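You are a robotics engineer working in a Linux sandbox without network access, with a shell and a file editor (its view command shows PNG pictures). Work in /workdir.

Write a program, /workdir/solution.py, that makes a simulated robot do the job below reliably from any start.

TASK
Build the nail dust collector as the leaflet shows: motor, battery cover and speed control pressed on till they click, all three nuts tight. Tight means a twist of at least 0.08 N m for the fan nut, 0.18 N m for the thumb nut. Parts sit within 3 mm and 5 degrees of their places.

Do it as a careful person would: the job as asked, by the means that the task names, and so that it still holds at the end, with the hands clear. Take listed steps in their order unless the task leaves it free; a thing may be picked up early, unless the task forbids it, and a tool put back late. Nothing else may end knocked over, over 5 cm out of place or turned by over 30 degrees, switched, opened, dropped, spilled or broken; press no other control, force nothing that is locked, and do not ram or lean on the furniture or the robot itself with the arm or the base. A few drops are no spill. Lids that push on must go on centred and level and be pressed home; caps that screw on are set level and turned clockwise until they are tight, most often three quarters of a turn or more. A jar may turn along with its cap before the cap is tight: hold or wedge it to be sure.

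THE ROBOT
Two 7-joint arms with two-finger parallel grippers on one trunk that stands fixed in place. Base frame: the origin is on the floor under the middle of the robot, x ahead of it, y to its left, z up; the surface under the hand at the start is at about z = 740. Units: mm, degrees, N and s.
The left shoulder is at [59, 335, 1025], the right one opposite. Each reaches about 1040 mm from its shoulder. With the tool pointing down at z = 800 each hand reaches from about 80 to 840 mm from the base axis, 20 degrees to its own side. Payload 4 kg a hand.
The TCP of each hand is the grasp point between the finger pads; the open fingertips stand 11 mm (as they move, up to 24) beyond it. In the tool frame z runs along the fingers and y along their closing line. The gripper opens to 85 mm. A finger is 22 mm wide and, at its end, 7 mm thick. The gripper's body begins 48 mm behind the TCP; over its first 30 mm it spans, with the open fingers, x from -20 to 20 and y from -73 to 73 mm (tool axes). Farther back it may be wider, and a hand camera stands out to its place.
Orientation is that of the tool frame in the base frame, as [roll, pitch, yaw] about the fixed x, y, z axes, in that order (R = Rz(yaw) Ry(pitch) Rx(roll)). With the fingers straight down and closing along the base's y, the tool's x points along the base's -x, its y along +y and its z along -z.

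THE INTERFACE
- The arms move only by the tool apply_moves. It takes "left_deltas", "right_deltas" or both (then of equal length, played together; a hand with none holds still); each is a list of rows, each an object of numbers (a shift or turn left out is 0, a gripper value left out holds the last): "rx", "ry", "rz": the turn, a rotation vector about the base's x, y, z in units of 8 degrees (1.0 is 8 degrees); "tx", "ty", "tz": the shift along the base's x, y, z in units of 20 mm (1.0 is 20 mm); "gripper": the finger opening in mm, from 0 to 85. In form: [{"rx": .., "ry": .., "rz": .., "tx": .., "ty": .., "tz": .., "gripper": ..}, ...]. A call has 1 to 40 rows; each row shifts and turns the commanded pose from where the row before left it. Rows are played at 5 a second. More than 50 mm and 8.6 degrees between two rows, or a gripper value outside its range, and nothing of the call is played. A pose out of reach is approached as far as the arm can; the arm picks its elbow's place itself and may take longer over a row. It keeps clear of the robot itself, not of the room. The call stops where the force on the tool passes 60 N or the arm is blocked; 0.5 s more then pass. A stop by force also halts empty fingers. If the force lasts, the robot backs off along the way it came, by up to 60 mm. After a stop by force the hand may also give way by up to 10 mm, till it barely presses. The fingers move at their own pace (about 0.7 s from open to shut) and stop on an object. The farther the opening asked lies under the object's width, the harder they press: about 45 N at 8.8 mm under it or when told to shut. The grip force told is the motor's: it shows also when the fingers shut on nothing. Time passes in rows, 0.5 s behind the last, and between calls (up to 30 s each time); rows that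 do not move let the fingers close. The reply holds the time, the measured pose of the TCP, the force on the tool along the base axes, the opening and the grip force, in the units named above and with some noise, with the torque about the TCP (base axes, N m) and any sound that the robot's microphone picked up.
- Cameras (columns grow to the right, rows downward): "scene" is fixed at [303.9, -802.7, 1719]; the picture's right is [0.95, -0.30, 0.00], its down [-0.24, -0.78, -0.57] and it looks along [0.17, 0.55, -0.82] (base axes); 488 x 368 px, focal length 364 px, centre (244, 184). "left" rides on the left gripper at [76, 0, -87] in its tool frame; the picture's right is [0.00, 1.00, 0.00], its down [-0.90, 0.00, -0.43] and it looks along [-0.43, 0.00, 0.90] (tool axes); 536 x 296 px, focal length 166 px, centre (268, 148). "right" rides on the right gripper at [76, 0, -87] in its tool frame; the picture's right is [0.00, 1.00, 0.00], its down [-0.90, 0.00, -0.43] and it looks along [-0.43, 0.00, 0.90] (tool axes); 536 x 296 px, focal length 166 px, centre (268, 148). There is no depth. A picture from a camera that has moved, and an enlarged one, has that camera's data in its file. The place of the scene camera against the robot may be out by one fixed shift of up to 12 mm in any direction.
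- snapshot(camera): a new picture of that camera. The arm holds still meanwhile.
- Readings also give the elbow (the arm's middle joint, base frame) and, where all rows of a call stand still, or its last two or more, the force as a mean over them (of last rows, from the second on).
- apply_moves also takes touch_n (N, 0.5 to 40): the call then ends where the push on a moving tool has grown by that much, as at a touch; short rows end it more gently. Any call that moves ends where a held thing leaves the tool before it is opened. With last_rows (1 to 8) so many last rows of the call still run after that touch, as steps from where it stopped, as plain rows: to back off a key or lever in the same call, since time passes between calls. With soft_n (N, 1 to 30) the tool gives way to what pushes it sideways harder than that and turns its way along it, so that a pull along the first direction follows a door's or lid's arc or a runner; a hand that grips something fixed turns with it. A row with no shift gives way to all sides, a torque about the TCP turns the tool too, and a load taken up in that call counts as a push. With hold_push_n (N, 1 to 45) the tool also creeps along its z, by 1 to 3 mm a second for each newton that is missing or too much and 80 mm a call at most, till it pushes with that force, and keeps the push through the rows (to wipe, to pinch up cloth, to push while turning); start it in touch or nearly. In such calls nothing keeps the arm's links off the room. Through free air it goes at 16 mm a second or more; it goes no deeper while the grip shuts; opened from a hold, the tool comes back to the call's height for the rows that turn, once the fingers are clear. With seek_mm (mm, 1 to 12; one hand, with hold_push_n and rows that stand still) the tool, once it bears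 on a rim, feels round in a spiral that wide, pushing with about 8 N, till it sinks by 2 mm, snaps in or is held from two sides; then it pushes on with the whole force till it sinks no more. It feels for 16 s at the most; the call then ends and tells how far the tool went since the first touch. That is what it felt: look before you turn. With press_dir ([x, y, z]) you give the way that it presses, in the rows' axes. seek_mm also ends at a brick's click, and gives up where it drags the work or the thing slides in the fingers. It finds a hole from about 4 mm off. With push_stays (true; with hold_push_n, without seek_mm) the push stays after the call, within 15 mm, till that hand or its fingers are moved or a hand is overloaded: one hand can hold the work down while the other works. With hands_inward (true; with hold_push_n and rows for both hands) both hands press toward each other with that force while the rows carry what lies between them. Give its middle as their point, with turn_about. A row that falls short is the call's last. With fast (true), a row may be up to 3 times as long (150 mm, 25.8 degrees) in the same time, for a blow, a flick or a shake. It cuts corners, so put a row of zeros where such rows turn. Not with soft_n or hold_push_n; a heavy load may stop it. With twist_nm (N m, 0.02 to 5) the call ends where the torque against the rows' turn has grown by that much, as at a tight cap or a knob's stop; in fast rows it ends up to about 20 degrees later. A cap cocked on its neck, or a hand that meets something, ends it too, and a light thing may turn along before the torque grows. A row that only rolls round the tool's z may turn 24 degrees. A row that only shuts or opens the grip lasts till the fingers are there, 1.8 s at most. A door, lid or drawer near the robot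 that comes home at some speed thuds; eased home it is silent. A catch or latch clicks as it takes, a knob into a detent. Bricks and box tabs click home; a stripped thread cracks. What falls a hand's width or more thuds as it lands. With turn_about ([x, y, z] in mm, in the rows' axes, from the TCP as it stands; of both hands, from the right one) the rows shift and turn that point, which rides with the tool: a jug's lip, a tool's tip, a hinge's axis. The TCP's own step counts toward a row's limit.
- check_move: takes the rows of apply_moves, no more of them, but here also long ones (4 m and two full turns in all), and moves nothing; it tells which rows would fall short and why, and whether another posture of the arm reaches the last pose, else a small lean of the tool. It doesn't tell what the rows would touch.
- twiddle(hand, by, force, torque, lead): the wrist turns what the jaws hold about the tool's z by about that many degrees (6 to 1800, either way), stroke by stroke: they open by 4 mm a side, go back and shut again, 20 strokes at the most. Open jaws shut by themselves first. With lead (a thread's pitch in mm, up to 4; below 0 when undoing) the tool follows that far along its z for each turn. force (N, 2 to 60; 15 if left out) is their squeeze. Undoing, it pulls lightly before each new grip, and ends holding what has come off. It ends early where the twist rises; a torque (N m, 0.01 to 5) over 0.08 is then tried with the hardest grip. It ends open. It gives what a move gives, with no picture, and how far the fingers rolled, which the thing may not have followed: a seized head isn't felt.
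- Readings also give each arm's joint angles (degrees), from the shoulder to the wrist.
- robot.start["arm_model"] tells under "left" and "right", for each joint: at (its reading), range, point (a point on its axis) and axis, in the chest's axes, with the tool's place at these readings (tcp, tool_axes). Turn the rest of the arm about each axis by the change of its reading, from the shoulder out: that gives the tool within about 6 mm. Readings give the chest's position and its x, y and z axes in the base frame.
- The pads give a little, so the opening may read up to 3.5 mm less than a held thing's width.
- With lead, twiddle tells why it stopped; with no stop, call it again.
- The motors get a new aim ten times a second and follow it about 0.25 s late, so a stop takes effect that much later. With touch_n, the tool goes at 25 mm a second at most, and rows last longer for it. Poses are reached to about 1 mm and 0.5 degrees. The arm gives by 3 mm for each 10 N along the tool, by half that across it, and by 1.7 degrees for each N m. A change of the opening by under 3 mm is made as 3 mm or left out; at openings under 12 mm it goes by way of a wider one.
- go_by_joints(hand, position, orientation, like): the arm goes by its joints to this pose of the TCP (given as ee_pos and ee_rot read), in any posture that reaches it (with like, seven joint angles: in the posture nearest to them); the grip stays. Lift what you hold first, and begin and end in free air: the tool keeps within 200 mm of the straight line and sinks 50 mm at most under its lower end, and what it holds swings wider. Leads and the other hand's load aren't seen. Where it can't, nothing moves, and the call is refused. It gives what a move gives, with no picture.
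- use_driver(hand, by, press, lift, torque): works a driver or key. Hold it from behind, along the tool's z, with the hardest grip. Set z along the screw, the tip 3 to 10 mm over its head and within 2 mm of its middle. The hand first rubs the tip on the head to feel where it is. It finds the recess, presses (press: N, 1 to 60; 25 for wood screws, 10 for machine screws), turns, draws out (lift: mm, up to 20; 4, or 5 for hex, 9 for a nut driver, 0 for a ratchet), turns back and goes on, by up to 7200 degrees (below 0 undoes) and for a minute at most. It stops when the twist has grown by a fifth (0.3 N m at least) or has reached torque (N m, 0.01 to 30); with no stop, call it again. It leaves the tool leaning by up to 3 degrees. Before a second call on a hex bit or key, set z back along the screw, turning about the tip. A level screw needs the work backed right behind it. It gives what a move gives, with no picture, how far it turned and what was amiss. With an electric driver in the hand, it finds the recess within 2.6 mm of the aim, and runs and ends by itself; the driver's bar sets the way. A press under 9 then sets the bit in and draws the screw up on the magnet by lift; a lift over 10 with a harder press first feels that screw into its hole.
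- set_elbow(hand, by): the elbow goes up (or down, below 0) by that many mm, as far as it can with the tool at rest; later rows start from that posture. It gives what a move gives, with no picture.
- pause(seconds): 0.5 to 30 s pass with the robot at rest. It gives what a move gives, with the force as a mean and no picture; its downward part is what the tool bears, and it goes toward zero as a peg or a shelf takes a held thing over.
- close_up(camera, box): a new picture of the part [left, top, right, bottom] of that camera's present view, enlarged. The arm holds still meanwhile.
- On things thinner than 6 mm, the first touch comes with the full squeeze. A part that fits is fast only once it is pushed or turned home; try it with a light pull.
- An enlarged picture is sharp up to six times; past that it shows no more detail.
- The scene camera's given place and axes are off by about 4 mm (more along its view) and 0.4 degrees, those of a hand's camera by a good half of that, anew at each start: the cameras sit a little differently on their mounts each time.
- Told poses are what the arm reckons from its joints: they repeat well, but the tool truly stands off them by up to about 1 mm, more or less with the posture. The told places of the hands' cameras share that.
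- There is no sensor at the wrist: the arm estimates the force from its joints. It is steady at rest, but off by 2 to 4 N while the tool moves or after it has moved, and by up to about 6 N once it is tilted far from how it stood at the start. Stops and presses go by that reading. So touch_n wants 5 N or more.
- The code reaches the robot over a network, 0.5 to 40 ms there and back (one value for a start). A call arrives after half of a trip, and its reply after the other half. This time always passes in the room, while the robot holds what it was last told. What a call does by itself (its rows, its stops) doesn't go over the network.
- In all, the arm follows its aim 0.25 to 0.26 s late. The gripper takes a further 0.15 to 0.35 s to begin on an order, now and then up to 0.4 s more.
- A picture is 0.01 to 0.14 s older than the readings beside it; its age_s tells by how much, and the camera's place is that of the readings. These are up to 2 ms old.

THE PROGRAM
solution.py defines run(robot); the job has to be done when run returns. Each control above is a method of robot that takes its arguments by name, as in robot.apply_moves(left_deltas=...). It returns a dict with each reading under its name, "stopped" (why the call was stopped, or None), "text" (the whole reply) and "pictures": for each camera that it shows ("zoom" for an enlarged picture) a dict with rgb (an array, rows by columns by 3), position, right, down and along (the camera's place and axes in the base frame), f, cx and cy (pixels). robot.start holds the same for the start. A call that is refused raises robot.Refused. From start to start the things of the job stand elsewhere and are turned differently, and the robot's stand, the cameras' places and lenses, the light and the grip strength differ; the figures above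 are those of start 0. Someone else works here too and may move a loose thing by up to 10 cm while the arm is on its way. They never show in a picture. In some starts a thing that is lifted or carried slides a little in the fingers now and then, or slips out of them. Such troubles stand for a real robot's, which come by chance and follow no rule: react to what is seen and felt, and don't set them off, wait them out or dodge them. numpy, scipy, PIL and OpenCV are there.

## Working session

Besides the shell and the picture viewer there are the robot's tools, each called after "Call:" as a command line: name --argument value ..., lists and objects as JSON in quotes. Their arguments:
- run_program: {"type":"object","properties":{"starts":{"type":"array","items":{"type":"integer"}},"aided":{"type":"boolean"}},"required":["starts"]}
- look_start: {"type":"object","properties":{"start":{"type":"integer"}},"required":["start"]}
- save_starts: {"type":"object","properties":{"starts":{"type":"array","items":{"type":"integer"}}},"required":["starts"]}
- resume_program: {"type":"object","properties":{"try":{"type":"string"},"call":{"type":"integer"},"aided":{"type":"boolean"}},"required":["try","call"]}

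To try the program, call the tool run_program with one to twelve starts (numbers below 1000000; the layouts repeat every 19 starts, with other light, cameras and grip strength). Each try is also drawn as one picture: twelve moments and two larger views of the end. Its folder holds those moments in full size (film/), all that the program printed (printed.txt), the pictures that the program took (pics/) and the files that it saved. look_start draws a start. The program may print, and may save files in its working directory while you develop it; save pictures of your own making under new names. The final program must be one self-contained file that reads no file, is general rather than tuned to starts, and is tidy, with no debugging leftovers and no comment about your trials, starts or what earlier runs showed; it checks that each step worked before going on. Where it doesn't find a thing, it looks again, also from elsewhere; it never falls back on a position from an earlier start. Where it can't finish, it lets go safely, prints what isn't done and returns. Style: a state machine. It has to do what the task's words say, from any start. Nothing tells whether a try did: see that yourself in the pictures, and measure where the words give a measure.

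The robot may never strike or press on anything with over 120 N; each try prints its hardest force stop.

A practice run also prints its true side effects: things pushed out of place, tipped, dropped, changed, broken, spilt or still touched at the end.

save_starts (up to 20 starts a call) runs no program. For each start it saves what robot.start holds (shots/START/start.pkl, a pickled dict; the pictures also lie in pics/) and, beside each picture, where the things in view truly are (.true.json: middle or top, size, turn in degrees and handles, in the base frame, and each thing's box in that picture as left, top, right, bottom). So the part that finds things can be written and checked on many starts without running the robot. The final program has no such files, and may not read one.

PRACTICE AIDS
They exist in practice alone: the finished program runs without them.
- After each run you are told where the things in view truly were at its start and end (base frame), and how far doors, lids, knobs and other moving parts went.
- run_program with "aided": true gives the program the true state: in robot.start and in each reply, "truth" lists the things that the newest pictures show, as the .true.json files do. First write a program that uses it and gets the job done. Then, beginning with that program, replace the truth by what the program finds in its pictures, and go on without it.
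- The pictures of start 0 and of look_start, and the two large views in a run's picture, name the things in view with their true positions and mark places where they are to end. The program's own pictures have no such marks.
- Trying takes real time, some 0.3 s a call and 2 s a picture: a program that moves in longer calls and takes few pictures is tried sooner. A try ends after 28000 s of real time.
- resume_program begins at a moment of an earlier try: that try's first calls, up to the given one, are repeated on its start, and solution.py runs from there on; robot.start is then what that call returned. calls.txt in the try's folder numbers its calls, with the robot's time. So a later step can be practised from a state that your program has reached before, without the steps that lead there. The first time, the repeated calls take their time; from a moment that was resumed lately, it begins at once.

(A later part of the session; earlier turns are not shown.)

```bash
cd /workdir && ls && wc -l src/*.py && cat build.sh && grep -h DROP runs/027_start*/log.txt | cut -c1-170 | head -120
```

```text
build.sh
devfit.py
dv.py
fith.py
last.sh
lg.sh
lib0.py
mont.py
pics
runs
sh.py
shots
showstarts.py
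solution.py
src
start0
t1.py
t_cal.py
t_col.py
t_det.py
t_det2.py
t_det3.py
t_fk.py
t_p2.py
t_parts.py
t_plan.py
t_slide.py
t_t2.py
t_t3.py
t_t4.py
t_tune.py
t_v.py
v
   189 src/a_core.py
   199 src/a_geometry.py
   360 src/b_shapes.py
   154 src/c2_detect.py
   210 src/c_vision.py
   191 src/d_arm.py
    79 src/dev_bot.py
    67 src/dev_drop.py
    17 src/dev_exp.py
    75 src/dev_job.py
    24 src/dev_put.py
    50 src/dev_shim.py
    23 src/dev_standin.py
     7 src/dev_truth.py
   271 src/e_plan.py
   452 src/f_job.py
  2368 total
#!/bin/bash
# build.sh dev|standin|final [extra python line]
cd /workdir/src
CORE="a_geometry.py b_shapes.py c_vision.py"
[ -f c2_detect.py ] && [ $1 != standin ] && CORE="$CORE c2_detect.py"
CORE="$CORE d_arm.py e_plan.py f_job.py"
case $1 in
 final) cat $CORE > ../solution.py;;
 dev) cat $CORE dev_truth.py dev_shim.py dev_job.py > ../solution.py;;
 drop) cat $CORE dev_truth.py dev_shim.py dev_job.py dev_drop.py > ../solution.py;;
 exp) cat $CORE dev_truth.py dev_shim.py dev_exp.py > ../solution.py;;
esac
[ -n "$2" ] && echo "$2" >> ../solution.py
cd ..; python3 -c "import ast;ast.parse(open('solution.py').read())" && python3 -c "import solution" && wc -l solution.py; python3 -m pyflakes solution.py 2>/dev/null; true
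 147.6 DROP fan motor u 0.70 from [130.0, 95.0] | fan motor [-108, 196] z[-7, 43] t90; thumb nut [-82, 122] z[0, 12] t0;
 216.9 DROP fan wheel u 0.10 from [-101.0, 322.0] | fan wheel [-90, 277] z[0, 17] t0; battery rack [65, -244] z[0, 22] t0;
 284.4 DROP fan nut u 0.37 from [-188.0, 211.0] | fan nut [-161, 122] z[0, 11] t0; battery rack [65, -244] z[0, 22] t0;
 356.5 DROP battery u 0.49 from [76.0, -377.0] | battery [76, -265] z[18, 43] t90;
 417.3 DROP battery u 0.56 from [136.0, -211.0] | battery [169, -173] z[-4, 22] t90;
 493.4 DROP battery u 1.03 from [114.0, -130.0] | battery [16, -257] z[-4, 22] t90; pleated filter [-45, -333] z[0, 25] t0;
 551.4 DROP battery cover u 0.14 from [69.0, -542.0] | battery [76, -265] z[18, 43] t90; battery cover [63, -479] z[0, 33] t0;
 614.0 DROP speed control u 0.70 from [-222.0, -73.0] | speed control [135, 429] z[-745, -712] t88;
 690.7 DROP filter u 0.38 from [-46.0, -333.0] | battery [22, -256] z[-1, 19] t90; pleated filter [-27, -200] z[-1, 56] t15;
 759.8 DROP filter u 0.51 from [-151.0, -212.0] | battery [12, -261] z[-2, 21] t90; pleated filter [-123, -270] z[0, 25] t0; pleated filter [-32, -194] z[0, 25] t0;
 831.2 DROP grille u 0.21 from [97.0, 283.0] | top grille [77, 225] z[0, 16] t0;
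 896.2 DROP thumb nut u 0.70 from [-157.0, 24.0] | thumb nut [-47, -15] z[1, 35] t90;
 952.7 DROP thumb nut u 0.24 from [-82.0, 121.0] | thumb nut [-4, 49] z[6, 18] t0;
1012.0 DROP wrist pad u 0.48 from [-145.0, -420.0] | pleated filter [-30, -191] z[0, 25] t0; wrist pad [-122, -189] z[0, 52] t8;
 200.5 DROP fan motor u 0.15 from [-77.0, 323.0] | fan motor [-59, 264] z[0, 44] t0;
 269.3 DROP fan wheel u 0.22 from [-173.0, 186.0] | fan wheel [-132, 140] z[0, 17] t0;
 338.8 DROP fan nut u 0.03 from [-162.0, 14.0] | fan nut [-143, 19] z[0, 11] t0;
 400.4 DROP battery u 0.27 from [-53.0, -438.0] | battery [19, -328] z[-1, 19] t90;
 461.2 DROP battery u 0.89 from [109.0, -127.0] | battery [68, -207] z[20, 41] t90; thumb nut [-65, 156] z[0, 12] t0;
 520.4 DROP battery u 0.56 from [-186.0, -135.0] | battery [-113, -129] z[-4, 22] t90; fan motor [-59, 264] z[0, 44] t0; thumb nut [-65, 156] z[0, 12] t0;
 596.9 DROP speed control u 0.21 from [-207.0, -380.0] | speed control [-160, -279] z[-5, 28] t88;
 667.8 DROP filter u 0.16 from [-90.0, -349.0] | pleated filter [-78, -295] z[0, 25] t0; fan motor [-59, 264] z[0, 44] t0; thumb nut [-65, 156] z[0, 12] t0;
 737.1 DROP filter u 0.44 from [-156.0, -226.0] | battery [-113, -119] z[-1, 20] t90; pleated filter [-85, -208] z[0, 40] t7; fan motor [-59, 264] z[0, 44] t0; thumb nut 
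 806.9 DROP grille u 0.42 from [108.0, 242.0] | top grille [70, 163] z[0, 16] t0;
 875.3 DROP thumb nut u 0.97 from [-66.0, 156.0] | thumb nut [0, 78] z[92, 104] t0;
 160.2 DROP fan motor u 0.80 from [39.0, 200.0] | fan motor [-71, 197] z[0, 44] t0; thumb nut [-249, -310] z[0, 12] t0;
 227.6 DROP fan wheel u 0.72 from [-150.0, 360.0] | fan wheel [-52, 160] z[-12, 36] t167; thumb nut [-249, -310] z[0, 12] t0;
 294.1 DROP fan nut u 0.76 from [-224.0, 66.0] | fan nut [-1, 7] z[3, 34] t90; thumb nut [-249, -310] z[0, 12] t0;
 368.6 DROP battery u 0.88 from [136.0, 6.0] | battery [58, -192] z[18, 44] t90;
 428.1 DROP battery u 0.73 from [9.0, -276.0] | battery [25, -315] z[-1, 19] t90;
 487.1 DROP battery u 0.60 from [-198.0, -76.0] | battery [-65, -108] z[42, 107] t0;
 562.9 DROP speed control u 0.03 from [-211.0, -17.0] | speed control [-260, 41] z[0, 16] t180;
 634.8 DROP filter u 0.91 from [-108.0, -242.0] | pleated filter [-8, -13] z[5, 106] t37;
 706.9 DROP filter u 0.06 from [-102.0, -339.0] | pleated filter [-90, -294] z[0, 25] t0;
 773.3 DROP grille u 0.26 from [58.0, 346.0] | fan wheel [-141, 122] z[-18, 66] t150; battery [25, -315] z[-1, 19] t90; battery [-65, -108] z[42, 107] t0; top grille [43,
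 834.6 DROP thumb nut u 0.27 from [113.0, -62.0] | thumb nut [193, -47] z[-6, 29] t56;
 899.5 DROP thumb nut u 0.08 from [-245.0, -310.0] | thumb nut [-251, -504] z[-740, -728] t0;
 970.2 DROP wrist pad u 0.47 from [-73.0, -473.0] | wrist pad [-83, -205] z[0, 31] t0;
 204.5 DROP fan motor u 0.25 from [-69.0, 225.0] | fan motor [-46, 159] z[0, 44] t0;
 271.5 DROP fan wheel u 0.04 from [-98.0, 362.0] | fan wheel [-86, 321] z[0, 17] t0; thumb nut [-23, 122] z[0, 12] t0;
 384.1 DROP fan nut u 1.02 from [32.0, -425.0] | fan nut [-1, -1] z[6, 17] t0;
 455.6 DROP battery u 0.65 from [7.0, -303.0] | battery [-57, -261] z[-1, 19] t90;
 518.1 DROP battery u 0.49 from [-198.0, -83.0] | battery [-126, -153] z[0, 19] t90;
 581.7 DROP battery u 0.54 from [-233.0, -225.0] | battery [-105, -124] z[-4, 22] t90; battery [-155, -138] z[-1, 19] t90;
 679.8 DROP battery cover u 0.74 from [82.0, -425.0] | battery [-102, -120] z[-3, 21] t90; battery [-56, -264] z[-2, 20] t90; pleated filter [-145, -242] z[0, 25] t0; bat
 740.3 DROP speed control u 0.62 from [-143.0, 135.0] | battery cover [-86, -184] z[0, 34] t90; speed control [-107, -32] z[47, 80] t88;
 812.3 DROP filter u 0.11 from [-144.0, -242.0] | battery [-13, -285] z[-4, 22] t90; pleated filter [-122, -225] z[0, 25] t0; wrist pad [-59, -478] z[0, 31] t0; battery c
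 883.7 DROP filter u 0.90 from [-108.0, -344.0] | pleated filter [-7, -7] z[5, 109] t37;
 951.7 DROP grille u 0.79 from [127.0, 302.0] | top grille [32, 64] z[70, 128] t11; fan motor [-46, 159] z[0, 44] t0; thumb nut [-23, 122] z[0, 12] t0;
1033.7 DROP thumb nut u 0.26 from [14.0, -203.0] | thumb nut [-85, -168] z[34, 46] t180;
1145.3 DROP thumb nut u 0.39 from [-27.0, 126.0] | fan motor [-40, 165] z[0, 44] t0; thumb nut [62, 90] z[-5, 29] t90;
1221.8 DROP wrist pad u 0.35 from [-58.0, -479.0] | pleated filter [-126, -226] z[0, 25] t0; wrist pad [-81, -307] z[0, 47] t10;
 196.2 DROP fan motor u 0.32 from [-58.0, 157.0] | fan motor [-32, 204] z[0, 44] t0; battery rack [64, -245] z[0, 22] t0;
 262.3 DROP fan wheel u 0.98 from [-119.0, 317.0] | fan wheel [2, -2] z[13, 30] t0;
 329.9 DROP fan nut u 0.51 from [-138.0, 207.0] | fan nut [-50, 78] z[83, 94] t0;
 399.8 DROP battery u 0.75 from [33.0, 127.0] | battery [44, -82] z[83, 148] t0; battery rack [64, -245] z[0, 22] t0;
 459.2 DROP battery u 0.80 from [159.0, -352.0] | battery [6, -264] z[-4, 21] t90; pleated filter [-97, -220] z[0, 25] t0;
 518.7 DROP battery u 0.42 from [14.0, -295.0] | battery [-66, -306] z[-2, 20] t90; battery cover [-78, -357] z[0, 33] t0;
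 618.2 DROP battery cover u 0.32 from [-36.0, -393.0] | battery cover [-40, -388] z[0, 33] t0;
 684.6 DROP speed control u 0.77 from [-165.0, -139.0] | fan nut [-50, 78] z[83, 94] t0; speed control [-68, -129] z[42, 58] t0;
 743.3 DROP filter u 0.65 from [-100.0, -222.0] | pleated filter [-31, -39] z[83, 108] t0;
 840.7 DROP filter u 0.12 from [-182.0, -217.0] | pleated filter [-157, -211] z[0, 68] t90;
 172.7 DROP fan wheel u 0.38 from [-177.0, 311.0] | fan wheel [-115, 183] z[0, 17] t0;
 237.8 DROP fan nut u 0.41 from [119.0, 30.0] | fan nut [11, 25] z[4, 30] t152;
 350.3 DROP battery u 0.59 from [140.0, -18.0] | battery [62, -238] z[20, 42] t90;
 436.8 DROP battery u 0.69 from [-228.0, -79.0] | battery [-133, -1] z[-742, -720] t90;
 499.5 DROP battery cover u 0.37 from [157.0, -363.0] | battery [-46, -204] z[-4, 21] t90; pleated filter [-82, -258] z[0, 25] t0; fan nut [11, 25] z[4, 30] t152; battery
 562.4 DROP speed control u 0.52 from [-160.0, -77.0] | speed control [-160, -98] z[-5, 28] t88;
 624.0 DROP filter u 0.49 from [-82.0, -258.0] | battery [-56, -204] z[0, 18] t90; pleated filter [-30, -250] z[-11, 47] t167; fan nut [11, 25] z[4, 30] t152;
 686.0 DROP filter u 0.95 from [-212.0, -261.0] | pleated filter [-27, -20] z[5, 120] t41; fan nut [16, 37] z[6, 17] t180;
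 753.0 DROP grille u 0.50 from [64.0, 185.0] | top grille [25, 67] z[76, 126] t11;
 821.1 DROP thumb nut u 0.53 from [-208.0, 50.0] | thumb nut [-96, 62] z[47, 75] t32;
 894.7 DROP thumb nut u 0.60 from [-162.0, 19.0] | thumb nut [120, 138] z[0, 12] t0;
 970.2 DROP wrist pad u 0.19 from [3.0, -522.0] | pleated filter [-27, -20] z[5, 120] t41; wrist pad [-18, -388] z[0, 31] t0; fan nut [16, 37] z[6, 17] t180;
 196.4 DROP fan wheel u 0.81 from [-153.0, 297.0] | fan wheel [0, 2] z[6, 23] t180;
 267.1 DROP fan nut u 0.74 from [-103.0, 122.0] | fan nut [-42, 55] z[1, 35] t90;
 338.6 DROP battery u 0.71 from [80.0, -394.0] | battery [117, -213] z[-2, 20] t90;
 406.0 DROP battery u 0.83 from [-155.0, -488.0] | battery [-30, -223] z[-4, 22] t90;
 506.8 DROP battery u 0.77 from [48.0, -372.0] | battery [120, -213] z[-2, 20] t90; battery [38, -211] z[-1, 19] t90; battery [-54, -270] z[-1, 19] t90; pleated filter [-
 567.6 DROP battery cover u 0.20 from [-218.0, -393.0] | battery [-50, -271] z[-2, 20] t90; pleated filter [-174, -213] z[0, 25] t0; battery cover [-81, -205] z[0, 50] t1
 218.3 DROP fan wheel u 0.76 from [-164.0, 348.0] | fan wheel [-35, 148] z[0, 21] t2;
 288.9 DROP fan nut u 0.47 from [-217.0, -155.0] | fan nut [-90, -68] z[52, 63] t0;
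 351.7 DROP battery u 0.48 from [-161.0, -70.0] | battery [-29, -133] z[38, 64] t90;
 418.2 DROP battery u 0.03 from [97.0, -174.0] | battery [33, -96] z[39, 63] t90;
 200.9 DROP fan motor u 0.36 from [-212.0, -97.0] | fan motor [-198, -115] z[-7, 43] t90;
 265.9 DROP fan wheel u 0.74 from [-131.0, 226.0] | fan wheel [-46, 66] z[70, 120] t12;
 332.9 DROP fan nut u 0.97 from [-227.0, -21.0] | fan nut [-1, 51] z[6, 17] t0;
 398.5 DROP battery u 0.05 from [-188.0, -233.0] | battery [-114, -186] z[-3, 21] t90;
 456.6 DROP battery u 0.69 from [144.0, -73.0] | battery [181, -58] z[-3, 22] t90; battery [115, -222] z[-4, 21] t90;
 606.2 DROP speed control u 0.62 from [-239.0, -188.0] | speed control [-102, -143] z[0, 16] t0; thumb nut [-235, 241] z[0, 12] t0; thumb nut [-194, 53] z[0, 12] t0;
 792.4 DROP filter u 0.34 from [-66.0, -369.0] | fan wheel [-47, 66] z[70, 120] t12; pleated filter [-66, -370] z[0, 25] t0; fan nut [-2, 51] z[6, 17] t0; thumb nut [-235
 861.0 DROP filter u 0.23 from [-83.0, -230.0] | fan wheel [-47, 66] z[70, 120] t12; battery [-116, -183] z[-2, 20] t90; pleated filter [-9, -263] z[-11, 39] t170; fan nu
 922.3 DROP grille u 0.15 from [60.0, 230.0] | fan wheel [-59, 74] z[83, 100] t0; top grille [49, 185] z[0, 37] t7;
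 994.6 DROP thumb nut u 0.04 from [-193.0, 53.0] | thumb nut [-163, 56] z[0, 12] t0;
1096.6 DROP thumb nut u 0.11 from [-114.0, 206.0] | thumb nut [-110, 138] z[0, 12] t180;
 204.5 DROP fan motor u 0.51 from [-147.0, 177.0] | fan motor [-47, -24] z[-1, 49] t90;
 264.9 DROP fan wheel u 0.08 from [-53.0, 310.0] | fan wheel [-51, 288] z[0, 17] t0;
 331.7 DROP fan nut u 0.55 from [-222.0, 101.0] |
 357.1 DROP battery u 0.97 from [119.0, -179.0] |
 388.1 DROP battery u 0.92 from [-193.0, -16.0] |
```

```bash
cd /workdir && cat src/f_job.py
```

```text
# ----------------------------------------------------------------------------
# The job
# ----------------------------------------------------------------------------

State = enum.Enum("State", "SURVEY CALIBRATE PLAN SIGHT APPROACH GRASP CARRY SET_DOWN INSERT "
                           "SCREW RELEASE TAMP CHECK RECOVER RESUME FINISH END")

ABOVE_ALL = TABLE + 132
SURVEY_HEIGHT = TABLE + 430
STATIONS = ((420, 250), (730, 200), (730, -400), (420, -400))
MORE_STATIONS = ((600, -620), (330, -80), (760, -100), (600, 420), (840, -420), (300, -600), (840, 200))
MOST_TRIES = 24


def ring_search():
    """Level offsets to try, from the middle outward."""
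    return [np.zeros(3), *level(np.vstack([ring(0.9, 6), ring(1.8, 10)]), 0)]


class Job:
    """The state machine; each state is a method that returns the next state."""

    def __init__(self, robot):
        self.ear = Ear()
        self.arms = [Arm(robot, name, self.ear) for name in HANDS]
        self.world = World()
        self.views = []
        self.move = None
        self.first_seat = None
        self.thread_left = 0.0
        self.tries = 0
        self.reason = "too many tries"

    def run(self):
        state = State.SURVEY
        while state is not State.END and self.tries < MOST_TRIES + 12:
            try:
                state = getattr(self, state.name.lower())()
            except (Trouble, ValueError, cv2.error) as trouble:
                print(f"{state.name.lower()}: {trouble}")
                if isinstance(trouble, Slipped):
                    self.move.part.pose = self.arm.pose @ self.move.grasp.inverse()
                self.tries += 1
                self.reason, state = str(trouble), State.RECOVER
        left = [step.kind.name for step in STEPS[self.world.done:]]
        print(f"Not done: {', '.join(left)} ({self.reason})." if left else "The dust collector is built.")

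    # Moving about ------------------------------------------------------------

    def held(self):
        """The part in the hand, brought to its present pose, or None."""
        if not self.arm.held_width:
            return None
        self.move.part.pose = self.arm.pose @ self.move.grasp.inverse()
        return self.move.part

    def goal(self):
        """Where the part of the present move is to go."""
        return self.world.housing.pose @ self.move.goal if self.move.final else self.move.goal

    def travel(self, arm, goal):
        """Takes a hand to above the goal: over all things, and round the leaflet."""
        hang = max(25.0, norm(self.move.grasp.p)) if arm.held_width else 25.0
        over = goal.at_height(max(goal.p[2], ABOVE_ALL + hang))
        leaflet = self.world.first(LEAFLET)
        front = leaflet.pose.p[0] - 10 if leaflet else math.inf

        def in_front(pose):
            beyond = pose.p[0] - front - max(pose.p[2] - ABOVE_ALL - hang, 0)
            return pose.shifted(vec(-beyond, 0, 0)) if beyond > 5 else pose

        arm.rise(ABOVE_ALL + hang)
        if in_front(arm.command) is not arm.command:
            arm.glide(in_front(arm.command))
        arm.jump(in_front(over))
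        if in_front(over) is not over:
            arm.glide(over)

    def park(self, arm):
        berth = Pose((300, math.copysign(480, arm.kinematics.shoulder[1]), TABLE + 260), tool_down(0))
        if norm(arm.command.p - berth.p) > 20:
            self.travel(arm, berth)

    def employ(self, arm):
        """Makes way for this arm."""
        for other in self.arms:
            if other is not arm:
                self.park(other)
        self.arm = arm

    def put_back(self):
        """Changes the present move to one that sets the part down on a free spot."""
        move = self.move
        attitude = upright(0, 0, TABLE) if move.final else Pose(UP * move.goal.p[2], move.goal.R)
        instead = plan_set_down(self.world, self.arm, self.held(), [(0.0, move.grasp)], attitude, lambda pose: 0.0)
        if instead is None:
            raise Trouble(f"there was no room to set the {move.part.kind.name} down")
        self.move = instead
        return State.CARRY

    def press_home(self):
        """Bears down ever harder till the catch takes."""
        arm = self.arm
        for force in (20, 28, 36, 45):
            if not self.ear.latched:
                arm.push(force)
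        for _ in range(4):
            if not self.ear.latched and arm.force < 52:
                arm.line(arm.command.shifted(arm.bearing * 1.5))
                arm.settle()
        arm.push(3)
        if not self.ear.latched:
            raise Trouble(f"there was no click under the {self.world.step.kind.name}")

    # Looking -----------------------------------------------------------------

    def view_from(self, spot):
        """Takes a view of the table from high above a spot, by the nearer hand."""
        self.employ(min(self.arms, key=lambda arm: norm(arm.kinematics.shoulder[:2] - spot)))
        R = tool_down(0, 11)
        self.travel(self.arm, Pose(vec(*spot, SURVEY_HEIGHT) - R @ CAMERA.p, R))
        self.views.append(self.arm.overview())
        if self.world.calibrated:
            self.world.review(self.views[-1])

    def look_round(self, point):
        """Takes stock of what lies about a point under the hand."""
        view = self.arm.look(level(ring(170, 8, point[:2]), TABLE))
        self.world.review(view, self.held())
        self.world.discover([view], SURE)

    def locate(self, thing, play):
        """Fits a thing that should be under the hand, within that play of its pose."""
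        view = self.arm.look(thing.cloud, max(play[:3]) + 4)
        self.held()
        return view, fit([view], thing, self.world.things(but=thing), play)

    def locate_housing(self):
        """Makes sure of the housing's pose from above it, unless too much of it is hidden."""
        housing = self.world.housing
        _, found = self.locate(housing, housing.play(8, 3))
        if found.seen > 0.25 and found.support < 0.5:
            self.world.lose(housing)
            raise Trouble("the housing was not where it had been")
        if found.seen > 0.25:
            housing.pose = found.pose

    def seat_in_hand(self, searching):
        """The pose in the tool frame at which the held part is seen; far from the expected one if clearly so."""
        self.arm.settle()
        part, tool = self.held(), self.arm.pose
        view = self.arm.look(part.cloud[np.linalg.norm(part.cloud - tool.p, axis=1) < 95], 10)
        if searching:
            part = Thing(part.kind, tool @ self.first_seat)
        found = fit([view], part, [], (1.2, 0.6, 1.2, 0, 2, 0), tool)
        far = fit([view], part, [], (9, 0.6, 9, 0, 16, 0), tool) if searching else found
        return tool.inverse() @ (far if far.support > found.support + 0.1 else found).pose

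    def has_slid(self):
        """Whether the part sits otherwise in the fingers than at first; the grasp is then corrected."""
        seat, grasp = self.seat_in_hand(True), self.move.grasp
        slide = seat @ self.first_seat.inverse()
        if norm(slide.p) < 2.5 and norm(to_rotvec(slide.R)) < 2.5:
            return False
        corrected = grasp @ slide.inverse()
        grasp.p, grasp.R, self.first_seat = corrected.p, orthonormal(corrected.R), seat
        return True

    # States ------------------------------------------------------------------

    def survey(self):
        """Looks for what is lacking: where it was last, then all over the table."""
        world, self.views = self.world, []
        needed = (HOUSING, world.step.kind) if world.calibrated else (HOUSING,)
        if world.calibrated and world.lost_at is not None:
            self.view_from(world.lost_at[:2])
            world.discover(self.views, SURE)
            if not world.lacking():
                return State.PLAN
        for spots in [STATIONS] + [[spot] for spot in MORE_STATIONS]:
            for spot in spots:
                self.view_from(spot)
            world.discover(self.views, SURE)
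            world.discover(self.views, LIKELY)
            world.lost_at = None
            if all(map(world.first, needed)):
                return State.PLAN if world.calibrated else State.CALIBRATE
        kind = next(kind for kind in needed if not world.first(kind))
        world.known, world.missed = [], []
        self.tries += MOST_TRIES // 2
        raise Trouble(f"the {kind.name} was not found")

    def calibrate(self):
        """Each hand looks at the housing from three sides to learn how its camera sits."""
        world, housing = self.world, self.world.housing
        centre = housing.pose(vec(-25, -35, 40))
        for arm in sorted(self.arms, key=lambda arm: arm is not self.arm):
            self.employ(arm)
            views, arm.lens.mount = [], CAMERA
            for turn in (-120, 0, 120):
                R = tool_down(arm.kinematics.azimuth(centre) + turn)
                tool = Pose(centre + UP * 150 - 15 * R[:, 0], R)
                self.travel(arm, arm.kinematics.within_reach(tool, centre) or tool)
                views.append(arm.look(housing.cloud, 16))
            found = calibrate(views, housing, world.things(but=housing))
            if found.support < 0.55:
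                arm.lens.mount = CAMERA
                world.lose(housing)
                raise Trouble("the housing looked different from different sides")
            housing.pose = found.pose
        world.calibrated = True
        world.discover(self.views, SURE)
        world.area = ConvexHull(np.vstack([t.cloud[:, :2] for t in world.known if t.kind is not LEAFLET]))
        world.discover(self.views, LIKELY)
        return State.PLAN

    def plan(self):
        """Chooses the next move for the present step."""
        world, self.move = self.world, None
        self.tries += 1
        if world.done == len(STEPS) or self.tries > MOST_TRIES:
            return State.FINISH
        if world.lost_at is not None or not (world.calibrated and world.housing and world.first(world.step.kind)):
            return State.SURVEY
        self.move = plan_move(world, self.arms, self.arm)
        if self.move is None:
            world.lose(world.first(world.step.kind))
            raise Trouble(f"there was no room to take the {world.step.kind.name}")
        self.employ(self.move.arm)
        blocks_view = self.move.final and self.move.part.shape.radius > 60
        return State.SIGHT if blocks_view else State.APPROACH

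    def sight(self):
        """Looks at the place before a part that would hide it is in the hand."""
        self.travel(self.arm, self.goal() @ self.move.grasp)
        self.locate_housing()
        return State.APPROACH

    def approach(self):
        """Goes over the part and makes sure that it and its neighbours are still there."""
        part, before = self.move.part, set(self.world.known)
        self.travel(self.arm, part.pose @ self.move.grasp)
        self.look_round(part.pose.p)
        return State.GRASP if set(self.world.known) == before else State.PLAN

    def grasp(self):
        """Looks closely at the part and at what stands near the fingers' way, and takes it."""
        world, arm, part, grasp = self.world, self.arm, self.move.part, self.move.grasp
        hand = Body(hand_shape(grasp.opening), part.pose @ grasp)
        clear = part.top + 8 - hand.bottom
        arm.lower(hand.pose.raised(clear + 15), grasp.opening)
        for thing in [t for t in world.loose if t is not part and hand.gap([t]) < 8] + [part]:
            view, found = self.locate(thing, thing.play(6, 7))
            if found.support > 0.35:
                thing.pose = found.pose
            elif thing is part:
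                world.lose(part)
                raise Trouble(f"the {part.kind.name} was not where it had been seen")
        if part.kind is BATTERY and part.pose.tilt > 45 and shows_minus(view, part):
            part.pose = part.pose @ Pose(UP * 64, rot_y(180))
            return State.PLAN
        tool = part.pose @ grasp
        if room_for(arm, tool, grasp.opening, world.things(but=part)) < 0.5:
            return State.PLAN
        arm.lower(tool.raised(clear))
        arm.lower(tool)
        arm.hold(grasp.width)
        grasp.p = grasp(tool.inverse()(arm.pose.p) * vec(1, 0, 1))
        self.first_seat = self.seat_in_hand(False)
        arm.line(arm.command.raised(clear), step=12)
        return State.CARRY

    def carry(self):
        """Takes the part to above its goal; a nut arrives wound back for its first stroke."""
        world, arm, move = self.world, self.arm, self.move
        wind = STROKE / 2 if move.final and world.step.screws else 0.0
        self.travel(arm, self.goal() @ upright(0, 0, 0, -wind) @ move.grasp)
        if wind:
            arm.roll(-wind)
        if move.final:
            self.locate_housing()
            return State.INSERT
        self.look_round(move.goal.p)
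        hand = Body(hand_shape(move.grasp.opening), move.goal @ move.grasp)
        if min(body.gap(world.things(but=move.part)) for body in (hand, Body(move.part.shape, move.goal))) < 2:
            raise Trouble("the spot on the table was taken")
        return State.SET_DOWN

    def set_down(self):
        """Stands the part on the table by feel and lets go of it."""
        world, arm, move = self.world, self.arm, self.move
        world.shunned.append(Thing(move.part.kind, move.goal))
        arm.line((move.goal @ move.grasp).raised(85), step=25)
        arm.lower((move.goal @ move.grasp).raised(22))
        self.has_slid()
        tool = move.goal @ move.grasp
        arm.creep(tool.raised(10))
        arm.line(arm.command.raised(-18), step=2, touch=6)
        if abs(arm.pose.p[2] - tool.p[2]) > 6:
            raise Trouble("the part did not come down on the table")
        arm.let_go(move.grasp.opening)
        world.shunned.pop()
        move.part.pose = move.goal
        arm.line(arm.command.raised(70), step=12)
        return State.PLAN

    def insert(self):
        """Lowers the part till it bears; where that is on a rim, it tries again beside."""
        arm, step = self.arm, self.world.step
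        seat = self.goal() @ self.move.grasp
        arm.lower(seat.raised(step.entry + 14))
        if self.has_slid():
            print(f"the {step.kind.name} has slid in the fingers")
            return self.put_back()
        self.ear.latched, self.thread_left = not step.clicks, step.rest
        for offset in ring_search():
            tool = seat.shifted(offset)
            arm.creep(tool.raised(step.entry + 8))
            arm.creep(tool.raised(step.entry + 4))
            if step.sinks:
                arm.line(arm.command.raised(-4), step=2, touch=6)
                return State.RELEASE
            if not arm.line(arm.command.at_height(tool.p[2] + step.rest - 12), step=2.5, touch=7):
                raise Trouble("the part met nothing where it should rest")
            if step.rest + 3 < arm.pose.p[2] - seat.p[2] < step.entry - 4:
                arm.push(14)
            if arm.pose.p[2] - seat.p[2] < step.rest + min(3, (step.entry - step.rest) / 2):
                return State.SCREW if step.screws else State.RELEASE
            arm.line(arm.command.at_height(tool.p[2] + step.entry + 12), step=10)
        raise Trouble(f"the {step.kind.name} did not go in")

    def screw(self):
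        """Turns the nut stroke by stroke till its twist has stopped the hand twice running."""
        arm, move = self.arm, self.move
        move.placed = True
        start, turns, stops = arm.command.at_height(arm.pose.p[2]), 0.0, 0
        while turns < self.thread_left + 3:
            brisk = turns < self.thread_left - 2.3
            arm.line(start.raised(-min(turns, self.thread_left)).shifted(arm.bearing * 5 * GIVE))
            went = arm.roll(STROKE, STROKE / 360, *((24, 0.45) if brisk else (8, 0.28)))
            turns += went / 360
            stops = 0 if not arm.stopped else stops + 1 if went < 40 else 1
            if stops >= (3 if turns > self.thread_left - 1.2 else 5):
                return State.RELEASE
            arm.let_go(move.grasp.width + 8)
            arm.roll(-went)
            arm.line(start.raised(-min(turns, self.thread_left)))
            arm.hold(move.grasp.width)
            if not self.ear.latched:
                self.press_home()
        raise Trouble(f"the {move.part.kind.name} did not get tight")

    def release(self):
        """Lets go of the part in its place and draws the fingers off it."""
        arm, step, move = self.arm, self.world.step, self.move
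        move.placed = True
        if arm.force > 9:
            arm.push(3)
        arm.let_go(move.grasp.opening - 6 * (not step.sinks))
        move.part.pose = self.goal()
        arm.line(arm.command.at_height(move.part.top + step.rest + fingertip(0) + 8), step=10)
        return State.TAMP if step.clicks or step.sinks or not self.ear.latched else State.CHECK

    def tamp(self):
        """Presses on the part with the fingertips till it is down and latched."""
        arm, step = self.arm, self.world.step
        opening, height = step.kind.shoulder
        down = self.goal().p[2] + height + fingertip(opening)
        arm.grip(opening)
        arm.line(arm.command.at_height(down - 6), step=2.5, touch=6)
        if not self.ear.latched:
            self.press_home()
        if step.clicks or arm.pose.p[2] > down + 2:
            arm.push(15)
            arm.push(3)
        high = arm.pose.p[2] - down
        arm.line(arm.command.at_height(self.move.part.top + fingertip(0) + 25), step=10)
        arm.grip(60)
        if abs(high) > 3:
            raise Trouble(f"the {step.kind.name} did not go down")
        return State.CHECK

    def check(self):
        """Looks whether the part sits in its place."""
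        world, part = self.world, self.move.part
        self.arm.rise(ABOVE_ALL + 25)
        self.locate_housing()
        part.pose = self.goal()
        _, found = self.locate(part, part.play(5, 8))
        if found.support < 0.3:
            raise Trouble(f"the {part.kind.name} was not seen in its place")
        print(f"the {part.kind.name} is in")
        world.known.remove(part)
        world.done += 1
        self.tries = 0
        return State.PLAN

    def recover(self):
        """Gets the hand clear after a trouble, and puts back what it still holds."""
        arm, move = self.arm, self.move
        if arm.held_width and self.tries > MOST_TRIES + 6:
            arm.line(arm.command.at_height(TABLE), step=5, touch=6)
            arm.let_go(move.grasp.opening)
        low = arm.held_width and arm.pose.p[2] < ABOVE_ALL
        if arm.held_width and move.placed or low and arm.line(arm.command.raised(45), step=5, touch=10):
            arm.let_go(move.grasp.opening - 6)
        if arm.held_width:
            return self.put_back()
        if move and arm.opening > move.grasp.width - 5:
            arm.grip(max(arm.opening, move.grasp.opening - 6))
        arm.rise(ABOVE_ALL + 25)
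        at_place = move and move.final and self.world.housing and norm((arm.pose.p - self.goal().p)[:2]) < 25
        if at_place and self.tries < MOST_TRIES:
            return State.RESUME
        if move:
            self.world.lose(move.part)
        return State.PLAN

    def resume(self):
        """Looks whether the part has stayed at its place, and takes up its fastening again."""
        arm, step, move = self.arm, self.world.step, self.move
        arm.grip(move.grasp.opening)
        self.travel(arm, self.goal() @ upright(0, 0, 0, -STROKE / 2 * step.screws) @ move.grasp)
        if step.screws:
            arm.roll(-STROKE / 2)
        self.locate_housing()
        move.part.pose = self.goal().raised(step.rest / 2)
        _, found = self.locate(move.part, (0.3, 0.3, step.rest / 2 + 1, 0, 0, step.kind.turn / 2 * step.kind.round))
        if found.support < 0.5 or norm((found.pose.p - self.goal().p)[:2]) > 2.5:
            self.world.lose(move.part)
            return State.PLAN
        self.thread_left = float(np.clip(found.pose.p[2] - self.goal().p[2], 0, step.rest))
        self.ear.latched &= move.placed or not step.clicks
        move.part.pose, move.placed = self.goal(), True
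        if not step.screws:
            arm.lower((self.goal() @ move.grasp).at_height(move.part.top + step.rest + fingertip(0) + 8))
            return State.TAMP
        arm.lower((self.goal() @ move.grasp).raised(self.thread_left))
        arm.hold(move.grasp.width)
        return State.SCREW

    def finish(self):
        for arm in self.arms:
            self.park(arm)
        return State.END


def run(robot):
    Job(robot).run()
```

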